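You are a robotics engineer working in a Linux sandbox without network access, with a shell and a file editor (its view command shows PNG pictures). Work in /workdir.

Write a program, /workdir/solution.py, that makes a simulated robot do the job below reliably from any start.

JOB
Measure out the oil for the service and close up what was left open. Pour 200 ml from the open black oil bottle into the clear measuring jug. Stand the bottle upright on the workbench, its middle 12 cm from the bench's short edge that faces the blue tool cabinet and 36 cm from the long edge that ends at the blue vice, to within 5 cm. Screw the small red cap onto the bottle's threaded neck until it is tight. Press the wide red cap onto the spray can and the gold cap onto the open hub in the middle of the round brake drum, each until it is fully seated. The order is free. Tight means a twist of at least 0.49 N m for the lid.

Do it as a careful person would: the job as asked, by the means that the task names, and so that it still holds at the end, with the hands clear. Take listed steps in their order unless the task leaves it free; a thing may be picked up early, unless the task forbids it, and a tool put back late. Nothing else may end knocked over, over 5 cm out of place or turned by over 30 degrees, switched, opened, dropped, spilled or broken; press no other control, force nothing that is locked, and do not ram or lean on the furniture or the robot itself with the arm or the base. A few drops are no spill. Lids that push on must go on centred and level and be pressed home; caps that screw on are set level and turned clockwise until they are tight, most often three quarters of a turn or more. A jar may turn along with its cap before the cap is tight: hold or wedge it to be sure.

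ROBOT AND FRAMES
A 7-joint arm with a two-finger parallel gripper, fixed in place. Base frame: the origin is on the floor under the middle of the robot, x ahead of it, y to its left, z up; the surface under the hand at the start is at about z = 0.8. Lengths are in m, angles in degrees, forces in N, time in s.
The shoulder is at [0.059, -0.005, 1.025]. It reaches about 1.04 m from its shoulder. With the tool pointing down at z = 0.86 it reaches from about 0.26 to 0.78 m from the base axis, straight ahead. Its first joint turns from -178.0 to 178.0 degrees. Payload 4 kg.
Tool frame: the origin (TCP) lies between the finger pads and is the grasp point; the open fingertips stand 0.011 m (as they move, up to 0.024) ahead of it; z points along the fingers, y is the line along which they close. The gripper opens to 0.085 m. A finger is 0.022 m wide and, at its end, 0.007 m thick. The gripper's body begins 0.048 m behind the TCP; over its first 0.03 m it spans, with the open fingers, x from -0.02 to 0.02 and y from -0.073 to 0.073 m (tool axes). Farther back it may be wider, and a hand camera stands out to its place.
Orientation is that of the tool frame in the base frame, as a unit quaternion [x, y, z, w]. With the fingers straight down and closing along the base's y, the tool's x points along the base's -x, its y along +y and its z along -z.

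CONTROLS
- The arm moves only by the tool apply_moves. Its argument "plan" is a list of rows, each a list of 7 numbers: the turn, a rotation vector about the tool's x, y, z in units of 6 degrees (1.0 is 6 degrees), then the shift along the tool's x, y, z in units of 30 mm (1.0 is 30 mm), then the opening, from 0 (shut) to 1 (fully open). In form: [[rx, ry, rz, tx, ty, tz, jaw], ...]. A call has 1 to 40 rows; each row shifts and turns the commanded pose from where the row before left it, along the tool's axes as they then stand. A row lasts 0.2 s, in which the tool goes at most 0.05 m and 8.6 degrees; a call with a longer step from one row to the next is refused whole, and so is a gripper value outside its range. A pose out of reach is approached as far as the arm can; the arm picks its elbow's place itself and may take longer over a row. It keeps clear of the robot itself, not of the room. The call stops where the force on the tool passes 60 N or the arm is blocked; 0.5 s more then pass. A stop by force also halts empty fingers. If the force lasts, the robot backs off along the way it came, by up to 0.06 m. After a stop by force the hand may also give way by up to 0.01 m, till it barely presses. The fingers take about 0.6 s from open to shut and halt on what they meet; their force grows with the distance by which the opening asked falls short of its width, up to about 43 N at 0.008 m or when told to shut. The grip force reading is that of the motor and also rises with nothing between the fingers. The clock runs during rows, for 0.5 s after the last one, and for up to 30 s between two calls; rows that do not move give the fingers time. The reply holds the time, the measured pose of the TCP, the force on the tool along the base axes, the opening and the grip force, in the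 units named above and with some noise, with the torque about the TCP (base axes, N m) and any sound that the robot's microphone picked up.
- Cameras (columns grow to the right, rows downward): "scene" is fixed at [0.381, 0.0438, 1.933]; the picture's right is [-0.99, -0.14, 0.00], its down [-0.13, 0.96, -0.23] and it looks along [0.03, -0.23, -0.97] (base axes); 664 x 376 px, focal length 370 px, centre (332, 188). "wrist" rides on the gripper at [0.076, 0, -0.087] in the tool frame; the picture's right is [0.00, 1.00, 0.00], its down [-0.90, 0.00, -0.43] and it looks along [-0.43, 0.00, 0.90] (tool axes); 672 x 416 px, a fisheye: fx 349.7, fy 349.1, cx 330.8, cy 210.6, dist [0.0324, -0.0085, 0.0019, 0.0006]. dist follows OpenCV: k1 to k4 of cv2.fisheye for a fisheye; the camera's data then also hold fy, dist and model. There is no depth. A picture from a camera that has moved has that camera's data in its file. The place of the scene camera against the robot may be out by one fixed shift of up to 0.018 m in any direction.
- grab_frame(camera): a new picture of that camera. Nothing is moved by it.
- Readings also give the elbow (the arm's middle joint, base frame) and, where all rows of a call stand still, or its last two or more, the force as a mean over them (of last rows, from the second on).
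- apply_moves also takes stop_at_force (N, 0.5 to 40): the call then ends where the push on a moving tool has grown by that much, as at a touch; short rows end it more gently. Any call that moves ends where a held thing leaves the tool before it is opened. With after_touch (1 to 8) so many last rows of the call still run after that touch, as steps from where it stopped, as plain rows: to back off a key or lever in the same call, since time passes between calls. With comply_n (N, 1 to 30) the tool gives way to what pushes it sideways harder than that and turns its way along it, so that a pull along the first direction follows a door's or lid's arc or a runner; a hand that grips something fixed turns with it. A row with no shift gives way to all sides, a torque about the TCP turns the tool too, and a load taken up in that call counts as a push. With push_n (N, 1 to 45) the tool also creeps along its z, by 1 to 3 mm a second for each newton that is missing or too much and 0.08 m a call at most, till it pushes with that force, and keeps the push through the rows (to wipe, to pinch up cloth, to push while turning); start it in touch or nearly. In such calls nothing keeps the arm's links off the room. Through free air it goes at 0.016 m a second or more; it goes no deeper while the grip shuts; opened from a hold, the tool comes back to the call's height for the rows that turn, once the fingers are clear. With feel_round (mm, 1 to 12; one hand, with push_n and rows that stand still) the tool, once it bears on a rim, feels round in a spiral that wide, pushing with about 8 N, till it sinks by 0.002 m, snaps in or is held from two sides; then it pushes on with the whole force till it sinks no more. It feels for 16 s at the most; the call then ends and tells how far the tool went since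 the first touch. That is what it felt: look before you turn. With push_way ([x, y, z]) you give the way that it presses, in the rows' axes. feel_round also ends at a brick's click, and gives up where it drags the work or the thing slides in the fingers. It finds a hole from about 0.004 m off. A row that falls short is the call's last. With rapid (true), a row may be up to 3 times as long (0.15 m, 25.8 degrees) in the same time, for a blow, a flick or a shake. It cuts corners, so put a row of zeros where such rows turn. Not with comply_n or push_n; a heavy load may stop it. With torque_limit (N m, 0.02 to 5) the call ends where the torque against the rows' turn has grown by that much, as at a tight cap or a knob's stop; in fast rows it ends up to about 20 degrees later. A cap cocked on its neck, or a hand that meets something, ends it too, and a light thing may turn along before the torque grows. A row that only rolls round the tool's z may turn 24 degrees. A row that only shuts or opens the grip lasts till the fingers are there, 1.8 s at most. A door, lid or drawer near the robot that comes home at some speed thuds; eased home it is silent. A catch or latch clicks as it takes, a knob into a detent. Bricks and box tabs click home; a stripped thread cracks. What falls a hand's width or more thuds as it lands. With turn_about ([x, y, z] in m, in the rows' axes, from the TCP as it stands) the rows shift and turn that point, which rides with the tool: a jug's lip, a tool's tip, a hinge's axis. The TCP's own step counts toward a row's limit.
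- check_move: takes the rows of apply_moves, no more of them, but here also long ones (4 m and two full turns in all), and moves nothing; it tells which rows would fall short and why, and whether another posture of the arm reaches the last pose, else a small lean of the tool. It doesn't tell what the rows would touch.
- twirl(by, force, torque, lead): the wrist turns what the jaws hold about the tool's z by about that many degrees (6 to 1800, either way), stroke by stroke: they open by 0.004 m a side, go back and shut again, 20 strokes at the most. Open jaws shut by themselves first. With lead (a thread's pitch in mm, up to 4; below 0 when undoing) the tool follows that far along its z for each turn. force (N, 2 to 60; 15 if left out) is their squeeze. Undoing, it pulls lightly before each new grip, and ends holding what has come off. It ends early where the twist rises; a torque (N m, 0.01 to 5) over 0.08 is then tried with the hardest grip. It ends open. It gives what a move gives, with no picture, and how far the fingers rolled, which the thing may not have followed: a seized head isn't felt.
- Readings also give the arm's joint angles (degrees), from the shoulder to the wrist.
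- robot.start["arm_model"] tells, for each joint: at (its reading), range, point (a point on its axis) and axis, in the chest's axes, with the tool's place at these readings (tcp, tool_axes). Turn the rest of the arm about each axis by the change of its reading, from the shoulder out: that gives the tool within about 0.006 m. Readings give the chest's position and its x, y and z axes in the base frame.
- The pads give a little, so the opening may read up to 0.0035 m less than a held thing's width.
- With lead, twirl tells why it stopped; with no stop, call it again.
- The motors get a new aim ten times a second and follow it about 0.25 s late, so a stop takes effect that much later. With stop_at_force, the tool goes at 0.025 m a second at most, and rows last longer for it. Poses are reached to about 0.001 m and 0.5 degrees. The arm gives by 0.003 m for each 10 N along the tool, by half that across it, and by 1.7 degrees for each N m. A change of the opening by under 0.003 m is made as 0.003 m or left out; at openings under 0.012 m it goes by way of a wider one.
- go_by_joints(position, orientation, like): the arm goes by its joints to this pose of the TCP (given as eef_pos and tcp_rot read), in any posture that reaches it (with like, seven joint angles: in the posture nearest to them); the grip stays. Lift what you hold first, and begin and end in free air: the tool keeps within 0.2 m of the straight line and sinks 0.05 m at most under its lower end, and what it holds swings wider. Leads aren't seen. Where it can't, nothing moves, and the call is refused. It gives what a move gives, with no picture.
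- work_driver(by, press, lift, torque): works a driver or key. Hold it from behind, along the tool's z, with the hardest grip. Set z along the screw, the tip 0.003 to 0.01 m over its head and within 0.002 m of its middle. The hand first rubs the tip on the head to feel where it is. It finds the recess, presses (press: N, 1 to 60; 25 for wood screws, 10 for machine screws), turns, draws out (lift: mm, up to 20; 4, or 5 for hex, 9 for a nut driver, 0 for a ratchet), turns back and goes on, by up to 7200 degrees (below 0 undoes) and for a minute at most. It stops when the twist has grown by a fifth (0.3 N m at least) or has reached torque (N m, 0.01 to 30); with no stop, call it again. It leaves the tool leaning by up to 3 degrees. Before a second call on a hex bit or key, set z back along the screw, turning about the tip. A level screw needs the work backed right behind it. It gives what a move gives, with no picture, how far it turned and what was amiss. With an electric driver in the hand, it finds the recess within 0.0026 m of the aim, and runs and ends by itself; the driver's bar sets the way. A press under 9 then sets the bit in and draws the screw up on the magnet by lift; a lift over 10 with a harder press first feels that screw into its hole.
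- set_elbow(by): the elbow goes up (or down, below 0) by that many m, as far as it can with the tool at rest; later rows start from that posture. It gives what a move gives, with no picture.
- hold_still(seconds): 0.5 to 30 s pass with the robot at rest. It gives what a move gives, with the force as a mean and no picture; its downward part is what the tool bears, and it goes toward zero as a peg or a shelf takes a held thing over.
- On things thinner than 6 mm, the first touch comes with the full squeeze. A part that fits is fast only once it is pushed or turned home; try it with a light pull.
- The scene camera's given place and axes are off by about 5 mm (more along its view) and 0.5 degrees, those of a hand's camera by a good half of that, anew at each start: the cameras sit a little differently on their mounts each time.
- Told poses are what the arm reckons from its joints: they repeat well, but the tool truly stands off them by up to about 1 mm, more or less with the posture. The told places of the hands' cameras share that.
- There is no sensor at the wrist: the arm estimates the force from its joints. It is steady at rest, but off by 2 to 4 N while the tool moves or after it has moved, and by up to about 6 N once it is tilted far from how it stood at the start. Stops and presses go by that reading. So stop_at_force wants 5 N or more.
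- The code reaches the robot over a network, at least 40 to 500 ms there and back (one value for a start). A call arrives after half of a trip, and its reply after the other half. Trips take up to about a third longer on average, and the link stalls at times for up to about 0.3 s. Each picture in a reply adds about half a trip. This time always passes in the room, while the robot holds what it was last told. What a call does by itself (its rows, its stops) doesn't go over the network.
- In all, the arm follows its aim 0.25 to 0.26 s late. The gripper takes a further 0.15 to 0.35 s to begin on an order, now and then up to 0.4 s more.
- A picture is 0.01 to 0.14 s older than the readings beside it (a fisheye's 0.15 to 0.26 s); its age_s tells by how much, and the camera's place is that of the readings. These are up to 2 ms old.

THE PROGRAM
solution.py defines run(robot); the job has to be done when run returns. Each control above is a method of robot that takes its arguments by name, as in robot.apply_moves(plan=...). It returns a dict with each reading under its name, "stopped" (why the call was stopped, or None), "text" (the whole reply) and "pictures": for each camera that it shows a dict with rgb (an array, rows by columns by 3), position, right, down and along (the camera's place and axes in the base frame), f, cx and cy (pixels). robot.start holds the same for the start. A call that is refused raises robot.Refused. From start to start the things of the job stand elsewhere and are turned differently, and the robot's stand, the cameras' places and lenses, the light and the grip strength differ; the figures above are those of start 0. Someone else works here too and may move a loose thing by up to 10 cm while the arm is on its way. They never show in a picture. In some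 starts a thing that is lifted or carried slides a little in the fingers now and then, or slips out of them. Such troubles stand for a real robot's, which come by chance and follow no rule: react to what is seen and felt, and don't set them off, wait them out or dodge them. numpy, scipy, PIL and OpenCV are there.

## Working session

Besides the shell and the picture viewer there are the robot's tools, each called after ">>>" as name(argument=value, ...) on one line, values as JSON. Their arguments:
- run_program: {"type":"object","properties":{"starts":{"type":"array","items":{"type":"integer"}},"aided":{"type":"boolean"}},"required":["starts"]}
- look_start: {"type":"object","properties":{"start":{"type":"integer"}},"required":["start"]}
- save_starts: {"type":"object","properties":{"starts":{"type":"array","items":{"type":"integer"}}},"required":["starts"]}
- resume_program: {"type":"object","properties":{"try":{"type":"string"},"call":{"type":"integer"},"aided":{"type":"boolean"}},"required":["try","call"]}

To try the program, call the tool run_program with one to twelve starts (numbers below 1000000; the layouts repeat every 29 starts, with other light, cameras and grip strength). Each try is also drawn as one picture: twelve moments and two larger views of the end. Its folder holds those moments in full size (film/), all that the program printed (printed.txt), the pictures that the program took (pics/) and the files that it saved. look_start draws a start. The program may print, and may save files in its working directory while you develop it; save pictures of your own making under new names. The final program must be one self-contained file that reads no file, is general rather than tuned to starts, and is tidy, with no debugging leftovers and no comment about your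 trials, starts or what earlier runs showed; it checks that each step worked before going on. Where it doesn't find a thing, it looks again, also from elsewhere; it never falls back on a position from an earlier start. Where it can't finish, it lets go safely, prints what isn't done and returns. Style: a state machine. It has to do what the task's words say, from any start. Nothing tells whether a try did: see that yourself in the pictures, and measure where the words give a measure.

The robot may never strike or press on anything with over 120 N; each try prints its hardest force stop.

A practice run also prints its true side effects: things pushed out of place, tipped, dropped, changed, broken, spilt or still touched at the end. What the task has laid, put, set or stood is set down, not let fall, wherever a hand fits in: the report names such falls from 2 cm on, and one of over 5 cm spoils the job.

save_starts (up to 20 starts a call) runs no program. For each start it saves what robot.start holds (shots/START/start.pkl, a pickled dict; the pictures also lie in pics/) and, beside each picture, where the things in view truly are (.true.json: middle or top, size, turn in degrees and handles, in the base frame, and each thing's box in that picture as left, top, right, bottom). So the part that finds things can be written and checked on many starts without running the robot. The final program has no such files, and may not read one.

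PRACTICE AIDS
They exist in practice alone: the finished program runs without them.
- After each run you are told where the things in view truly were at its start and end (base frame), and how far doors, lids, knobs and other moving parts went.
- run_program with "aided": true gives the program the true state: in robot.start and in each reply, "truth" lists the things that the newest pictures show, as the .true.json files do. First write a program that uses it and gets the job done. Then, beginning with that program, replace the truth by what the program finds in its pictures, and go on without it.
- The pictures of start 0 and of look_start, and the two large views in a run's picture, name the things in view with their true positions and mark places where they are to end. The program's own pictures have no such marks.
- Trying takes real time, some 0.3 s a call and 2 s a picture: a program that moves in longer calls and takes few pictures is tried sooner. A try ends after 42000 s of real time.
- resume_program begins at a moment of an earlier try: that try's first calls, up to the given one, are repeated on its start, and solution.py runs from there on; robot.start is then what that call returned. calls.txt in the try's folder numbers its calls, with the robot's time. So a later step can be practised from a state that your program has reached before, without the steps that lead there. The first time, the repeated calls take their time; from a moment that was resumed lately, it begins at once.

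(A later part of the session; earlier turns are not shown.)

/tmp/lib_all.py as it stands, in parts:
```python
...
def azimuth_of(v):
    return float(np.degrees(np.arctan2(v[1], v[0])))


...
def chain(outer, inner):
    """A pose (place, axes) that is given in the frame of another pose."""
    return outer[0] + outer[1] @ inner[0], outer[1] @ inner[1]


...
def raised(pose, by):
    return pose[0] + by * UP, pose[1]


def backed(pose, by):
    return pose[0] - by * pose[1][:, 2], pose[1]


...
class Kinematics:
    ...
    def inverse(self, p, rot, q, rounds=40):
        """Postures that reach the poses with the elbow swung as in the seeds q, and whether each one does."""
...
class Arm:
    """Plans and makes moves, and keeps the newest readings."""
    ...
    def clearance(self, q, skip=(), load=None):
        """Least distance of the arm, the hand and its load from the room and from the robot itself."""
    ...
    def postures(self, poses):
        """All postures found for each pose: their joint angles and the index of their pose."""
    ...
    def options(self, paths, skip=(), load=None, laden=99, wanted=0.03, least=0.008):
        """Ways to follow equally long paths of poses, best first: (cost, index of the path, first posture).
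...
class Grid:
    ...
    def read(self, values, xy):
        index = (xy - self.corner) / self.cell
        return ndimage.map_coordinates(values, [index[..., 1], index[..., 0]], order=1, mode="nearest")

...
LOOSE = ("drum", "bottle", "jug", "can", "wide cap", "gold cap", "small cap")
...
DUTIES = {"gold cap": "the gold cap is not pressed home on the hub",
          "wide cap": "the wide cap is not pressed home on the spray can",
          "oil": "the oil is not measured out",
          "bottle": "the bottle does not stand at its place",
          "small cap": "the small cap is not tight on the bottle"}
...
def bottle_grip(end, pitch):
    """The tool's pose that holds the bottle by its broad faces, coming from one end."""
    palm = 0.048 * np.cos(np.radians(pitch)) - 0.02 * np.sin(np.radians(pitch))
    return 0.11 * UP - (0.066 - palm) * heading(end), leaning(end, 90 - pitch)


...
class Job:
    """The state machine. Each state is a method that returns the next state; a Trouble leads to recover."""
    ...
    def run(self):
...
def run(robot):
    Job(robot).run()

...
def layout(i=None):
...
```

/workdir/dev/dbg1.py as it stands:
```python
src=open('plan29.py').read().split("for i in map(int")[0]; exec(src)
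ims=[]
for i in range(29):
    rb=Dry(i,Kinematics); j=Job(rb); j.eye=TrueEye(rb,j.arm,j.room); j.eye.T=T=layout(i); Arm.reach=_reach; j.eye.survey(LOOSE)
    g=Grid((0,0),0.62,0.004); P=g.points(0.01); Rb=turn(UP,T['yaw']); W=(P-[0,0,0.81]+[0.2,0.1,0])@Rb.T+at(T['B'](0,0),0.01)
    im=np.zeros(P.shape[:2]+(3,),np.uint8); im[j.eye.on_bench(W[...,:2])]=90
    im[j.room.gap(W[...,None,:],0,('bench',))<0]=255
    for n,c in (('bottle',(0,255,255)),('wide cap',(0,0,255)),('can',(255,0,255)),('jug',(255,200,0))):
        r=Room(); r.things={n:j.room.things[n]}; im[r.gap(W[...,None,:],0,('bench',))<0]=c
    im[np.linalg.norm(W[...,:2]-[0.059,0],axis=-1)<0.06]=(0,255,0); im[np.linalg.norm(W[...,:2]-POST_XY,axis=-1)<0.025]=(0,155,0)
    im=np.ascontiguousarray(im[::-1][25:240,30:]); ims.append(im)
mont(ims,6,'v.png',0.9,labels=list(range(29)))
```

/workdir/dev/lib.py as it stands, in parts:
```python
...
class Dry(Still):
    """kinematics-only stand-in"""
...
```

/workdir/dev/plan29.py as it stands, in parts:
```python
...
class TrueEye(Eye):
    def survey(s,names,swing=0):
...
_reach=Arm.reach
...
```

View /workdir/dev/v.png

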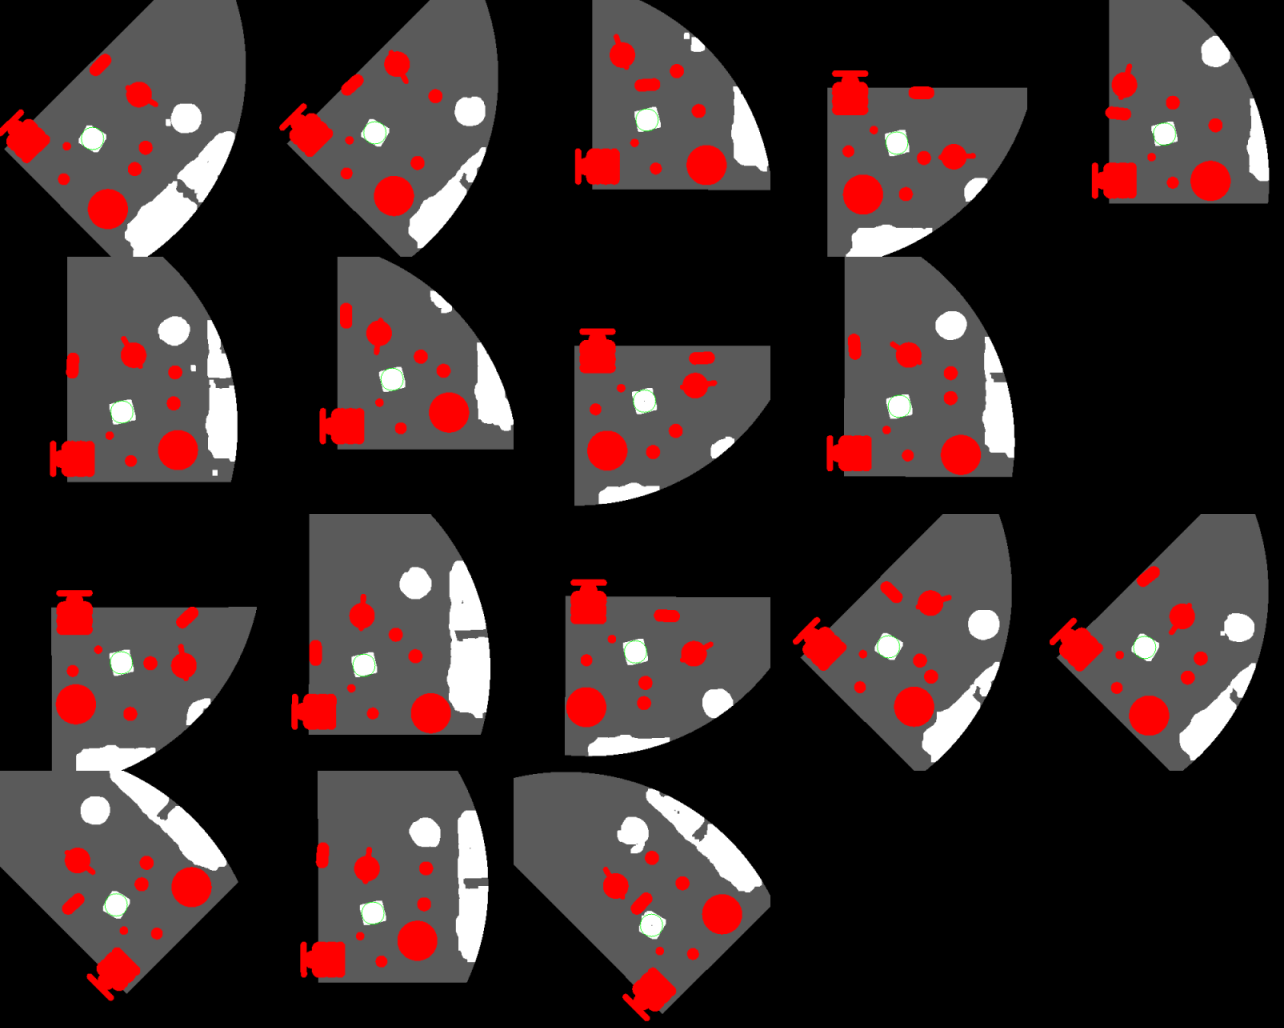

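```bash
cd /workdir/dev && sed -i '1a from mont import mont' dbg1.py && python3 dbg1.py
```

```text
(no output)
```

View /workdir/dev/v.png

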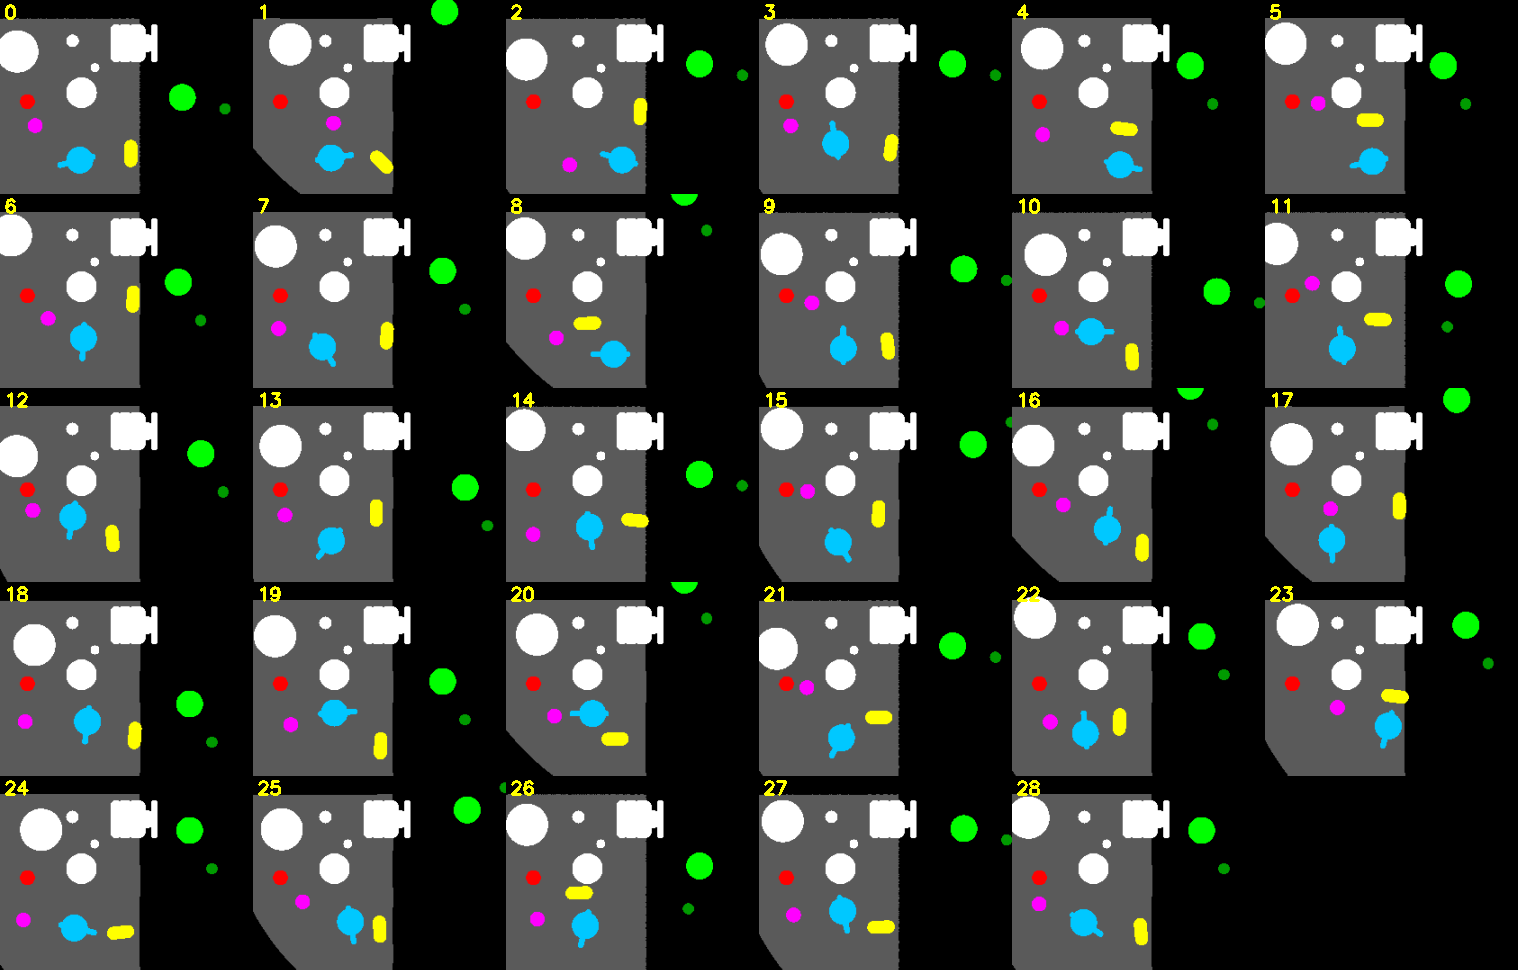

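```bash
cd /workdir/dev && cat > dbg2.py <<'E'
src=open('plan29.py').read().split("for i in map(int")[0]; exec(src)
def reach(s,paths,costs=None,upright=None,**k):
    try: return _reach(s,paths,costs,upright,**k)
    except Trouble:
        o=s.options(paths,**k); k2=dict(k); k2['least']=-1; o2=s.options(paths,**k2)
        print(sys._getframe(1).f_code.co_name,'options',len(o),'without collisions',len(o2),'start clearance %.3f'%s.clearance(s.q[None])[0],np.degrees(s.q).round())
        for c,i,q in o[:4]: print('    ',round(c,2),i,np.degrees(q).round(),'goal clr %.3f'%s.clearance(q[None])[0])
        if not o:
            for c,i,q in o2[:4]:
                g=[]
                for p in paths[i]: q=s.kin.inverse(*p,q,10)[0]; g.append(s.clearance(q,k.get('skip',()),k.get('load'))[0])
                print('    ',round(c,2),i,np.degrees(q[0]).round(),np.round(g,3))
        raise
Arm.reach=reach; DUTIES={k:'' for k in DUTIES}
for i in map(int,sys.argv[1:]):
    LV=[0,200]; rb=Dry(i,Kinematics); j=Job(rb); j.eye=TrueEye(rb,j.arm,j.room); j.eye.T=layout(i); t=time.time(); print(i,end=' ')
    j.run()
E
export OMP_NUM_THREADS=1; (python3 dbg2.py 0 1 3 5 7 10 14 25 > /tmp/a0 2>&1 & python3 dbg2.py 26 20 9 11 12 15 21 > /tmp/a1 2>&1; wait); cat /tmp/a0 /tmp/a1 | grep -v "Not done\|no way"
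```

```text
0 take options 0 without collisions 0 start clearance 0.043 [-38.  43.   0.  48.  -9.  77.  38.]
1 take options 0 without collisions 20 start clearance 0.043 [-46.  38.   0.  60.  -2.  57.   5.]
     3.01 5 [-47.  61.  -0.  44. -55.  83. 103.] [ 0.109  0.055  0.008 -0.005 -0.004  0.041]
     3.26 5 [-58.  66. -40.  43. -20.  73.  91.] [ 0.109  0.055  0.008 -0.005 -0.004  0.041]
     3.28 5 [-47.  61.  -0.  44. 125. -83. -77.] [ 0.109  0.055  0.008 -0.005 -0.004  0.041]
     3.46 5 [-36.  63.  32.  45. -82.  94. 108.] [ 0.109  0.055  0.008 -0.005 -0.004  0.041]
3 take options 0 without collisions 0 start clearance 0.043 [-30.  57.   1.  22. -16.  81.  38.]
5 take options 0 without collisions 11 start clearance 0.043 [12. 29. -0. 73. -9. 66. 36.]
     3.44 5 [ 49.  21. -41. 138. -99. -70.  28.] [0.003 0.016 0.024 0.045 0.062 0.069]
     3.99 5 [  52.   20.  -37.  138.   80.   69. -151.] [0.003 0.016 0.024 0.045 0.062 0.068]
     5.05 5 [  81.   15.   -1.  139. -101.  -56.   31.] [ 0.001  0.001 -0.009  0.007  0.035  0.018]
     5.58 5 [  82.   15.   -0.  139.   79.   56. -148.] [ 0.001  0.001 -0.008  0.006  0.033  0.017]
7 take options 0 without collisions 0 start clearance 0.043 [ 14.  57.   1.  23. -15.  80.  34.]
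10 take options 0 without collisions 25 start clearance 0.043 [-26.  42.  -0.  52.  15.  65. -37.]
     2.09 5 [-47.  28.  -2. 114. -64.  64. 137.] [0.117 0.061 0.017 0.003 0.004 0.044]
     2.13 5 [-47.  28.  -2. 114. 116. -64. -43.] [0.117 0.061 0.017 0.003 0.004 0.044]
     2.37 1 [-52.  45.  -2. 117. 102. -82. -18.] [0.088 0.031 0.003 0.001 0.004 0.025]
     2.39 5 [-74.  35. -41. 113. -48.  47. 123.] [0.117 0.061 0.017 0.003 0.004 0.044]
14 take options 0 without collisions 0 start clearance 0.043 [-26.  55.   0.  27.  -1.  73.   2.]
25 take options 0 without collisions 22 start clearance 0.044 [-62.  55.   1.  32.  -4.  58.   5.]
     2.28 4 [-61.  36.  -2.  99. -78.  47. 121.] [0.119 0.063 0.027 0.014 0.001 0.021]
     2.49 4 [-61.  36.  -2.  99. 102. -47. -59.] [0.119 0.063 0.027 0.014 0.001 0.021]
     2.6 2 [-64.  41.  -2. 104. -96.  57. 142.] [ 0.105  0.052  0.026  0.013 -0.001  0.022]
     2.65 4 [-36.  39.  38. 100. -92.  68. 123.] [0.119 0.063 0.027 0.014 0.001 0.021]
26 take options 0 without collisions 0 start clearance 0.043 [ 58.  52.   1.  33. -14.  74.  33.]
20 pour options 0 without collisions 93 start clearance 0.041 [  76.   57.  -39.   82.  109.   82. -125.]
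     1.68 3 [  29.   62.   -2.   73.   97. -100. -146.] [0.029 0.035 0.016 0.005 0.018 0.019 0.029 0.036]
     1.7 1 [  30.   54.   -7.   97.   80.  -83. -128.] [0.025 0.033 0.015 0.005 0.016 0.017 0.028 0.036]
     1.74 1 [  23.   56.  -18.   97.   85.  -75. -127.] [0.025 0.033 0.015 0.005 0.016 0.017 0.028 0.036]
     1.81 3 [  14.   67.  -33.   72.  118.  -82. -151.] [0.029 0.035 0.016 0.005 0.018 0.019 0.029 0.036]
9 take options 0 without collisions 98 start clearance 0.068 [-50.  61.   0.  25.  -2.  69.   4.]
     2.55 28 [-38.  59.  -0.  44.  -4.  52.  10.] [ 0.066  0.027 -0.003 -0.003  0.003  0.017]
     2.8 29 [-43.  66.  -0.  29. -18.  67.  47.] [ 0.058  0.02  -0.004 -0.004  0.002  0.004]
     2.88 28 [-49.  64. -39.  43.  38.  56.  -7.] [ 0.066  0.027 -0.003 -0.003  0.003  0.017]
     2.88 41 [-46.  59.  -1.  49. -32.  50.  62.] [ 0.05   0.013 -0.004 -0.005 -0.004 -0.003]
11 take options 0 without collisions 138 start clearance 0.068 [33. 67.  1. 11.  0. 76. -2.]
     2.67 65 [  69.   57.    2.   71.   69.   53. -114.] [ 0.043  0.025  0.011  0.008 -0.002 -0.002]
     2.88 65 [  69.   57.    1.   71. -111.  -53.   66.] [ 0.043  0.025  0.011  0.008 -0.002 -0.002]
     2.93 18 [ 51.  58.   0.  43.   6.  65. -23.] [ 0.059  0.019 -0.006 -0.004  0.002  0.008]
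     2.95 65 [  51.   63.  -38.   70.   97.   75. -117.] [ 0.043  0.025  0.011  0.008 -0.002 -0.002]
12 take options 0 without collisions 100 start clearance 0.068 [ 1. 63.  0. 21. -0. 71.  0.]
     2.1 30 [  8.  59.  -0.  45. -11.  53.  27.] [0.062 0.025 0.025 0.006 0.    0.003]
     2.39 30 [ -3.  64. -39.  44.  31.  56.   9.] [0.062 0.025 0.025 0.006 0.    0.003]
     2.48 30 [ 21.  61.  39.  46. -50.  61.  42.] [0.062 0.025 0.025 0.006 0.    0.003]
     2.72 43 [  0.  63.  -0.  41. -34.  62.  72.] [ 0.086  0.066  0.02   0.006 -0.004  0.027]
15 take options 0 without collisions 64 start clearance 0.068 [-96.  59.   1.  35.  -5.  51.   7.]
     6.38 64 [-92.  72.  -1.  36. -59.  58.  89.] [ 0.028  0.002  0.002 -0.008 -0.023 -0.023]
     6.41 52 [-90.  74.  -0.  21. -42.  65.  72.] [ 0.032 -0.003 -0.003 -0.016 -0.023 -0.023]
     6.63 64 [-102.   76.  -40.   35.  -15.   50.   76.] [ 0.028  0.002  0.002 -0.008 -0.023 -0.023]
     6.65 64 [-102.   76.  -41.   35.  -13.   50.   76.] [ 0.028  0.002  0.002 -0.008 -0.023 -0.023]
21 take options 0 without collisions 126 start clearance 0.068 [-45.  54.   0.  41.  -2.  61.   4.]
     3.01 54 [-49.  65.  -1.  43. -47.  70.  95.] [ 0.049  0.021  0.011  0.001 -0.005 -0.005]
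     3.26 54 [-60.  70. -40.  42.  -8.  63.  81.] [ 0.049  0.021  0.011  0.001 -0.005 -0.005]
     3.32 54 [-49.  65.  -0.  42. 133. -70. -85.] [ 0.049  0.021  0.011  0.001 -0.005 -0.005]
     3.37 54 [-37.  68.  39.  44. -82.  84. 102.] [ 0.049  0.021  0.011  0.001 -0.005 -0.005]
```

```bash
cd /workdir/dev && cat > dbg3.py <<'E'
src=open('plan29.py').read().split("for i in map(int")[0]; exec(src)
Arm.reach=_reach
for i in (0,3,7,14,26):
    rb=Dry(i,Kinematics); j=Job(rb); j.eye=TrueEye(rb,j.arm,j.room); j.eye.T=layout(i); j.eye.survey(LOOSE); a=j.arm
    b=j.eye.things['bottle']; print(i,b[0],azimuth_of(b[1][:,0]))
    for end in (0,180):
        for pitch in (22,35):
            g=chain(b,bottle_grip(end,pitch)); out=[]
            for p in (raised(backed(g,0.07),0.12),backed(g,0.07),g,raised(g,0.2)):
                q,_=a.postures([p]); rng=np.random.default_rng(0); q2,ok=a.kin.inverse(*p,rng.uniform(a.kin.low,a.kin.high,(300,7))*[1,1,0.5,1,1,1,1],60)
                out.append((len(q),int(ok.sum())))
            print('   ',end,pitch,out,np.degrees(q[0]).round() if len(q) else '')
E
python3 dbg3.py
```

```text
0 [0.397 0.014 0.8  ] 45.00000000000001
    0 22 [(9, 178), (8, 139), (0, 0), (11, 199)] [-62.   2.   0. 133. -63.  86. 137.]
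    0 35 [(12, 182), (10, 181), (0, 0), (12, 201)] [-56.  -6.   0. 125. -54.  81. 121.]
    180 22 [(0, 0), (0, 0), (5, 59), (0, 0)] 
    180 35 [(0, 0), (1, 4), (5, 80), (0, 0)] 
3 [0.517 0.07  0.8  ] -143.0
    0 22 [(0, 0), (0, 0), (0, 0), (0, 0)] 
    0 35 [(0, 0), (0, 0), (0, 0), (0, 0)] 
    180 22 [(10, 196), (0, 0), (0, 0), (9, 200)] [-31.   2.  -0. 133. -89.  59. 129.]
    180 35 [(8, 206), (1, 48), (5, 68), (9, 206)] [-25.  -3.   0. 123. -67.  52. 103.]
7 [0.307 0.288 0.8  ] -94.0
    0 22 [(0, 0), (0, 0), (0, 0), (0, 0)] 
    0 35 [(0, 0), (0, 0), (5, 56), (0, 0)] 
    180 22 [(10, 181), (0, 0), (0, 0), (10, 194)] [ -7.   0.  -0. 134. -72.  77. 133.]
    180 35 [(11, 192), (3, 57), (0, 0), (11, 191)] [ -1.  -6.   0. 126. -60.  71. 114.]
14 [ 0.406 -0.058  0.8  ] 129.0
    0 22 [(0, 0), (0, 0), (2, 44), (0, 0)] 
    0 35 [(0, 0), (0, 0), (5, 83), (0, 0)] 
    180 22 [(9, 179), (8, 99), (0, 0), (10, 192)] [  51.    2.   -1.  132.   66.   83. -135.]
    180 35 [(11, 185), (9, 154), (0, 0), (12, 201)] [  45.   -5.   -0.  125.   56.   78. -118.]
26 [0.353 0.463 0.8  ] 46.99999999999999
    0 22 [(0, 0), (0, 0), (0, 0), (8, 188)] [ 71.   3.  -1. 132. -50. -30.  36.]
    0 35 [(8, 219), (0, 0), (6, 161), (9, 187)] [ 69.  -1.  -0. 121.  70.  19. -82.]
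    180 22 [(0, 0), (0, 0), (0, 0), (0, 0)] 
    180 35 [(0, 0), (0, 0), (0, 0), (0, 0)] 
```

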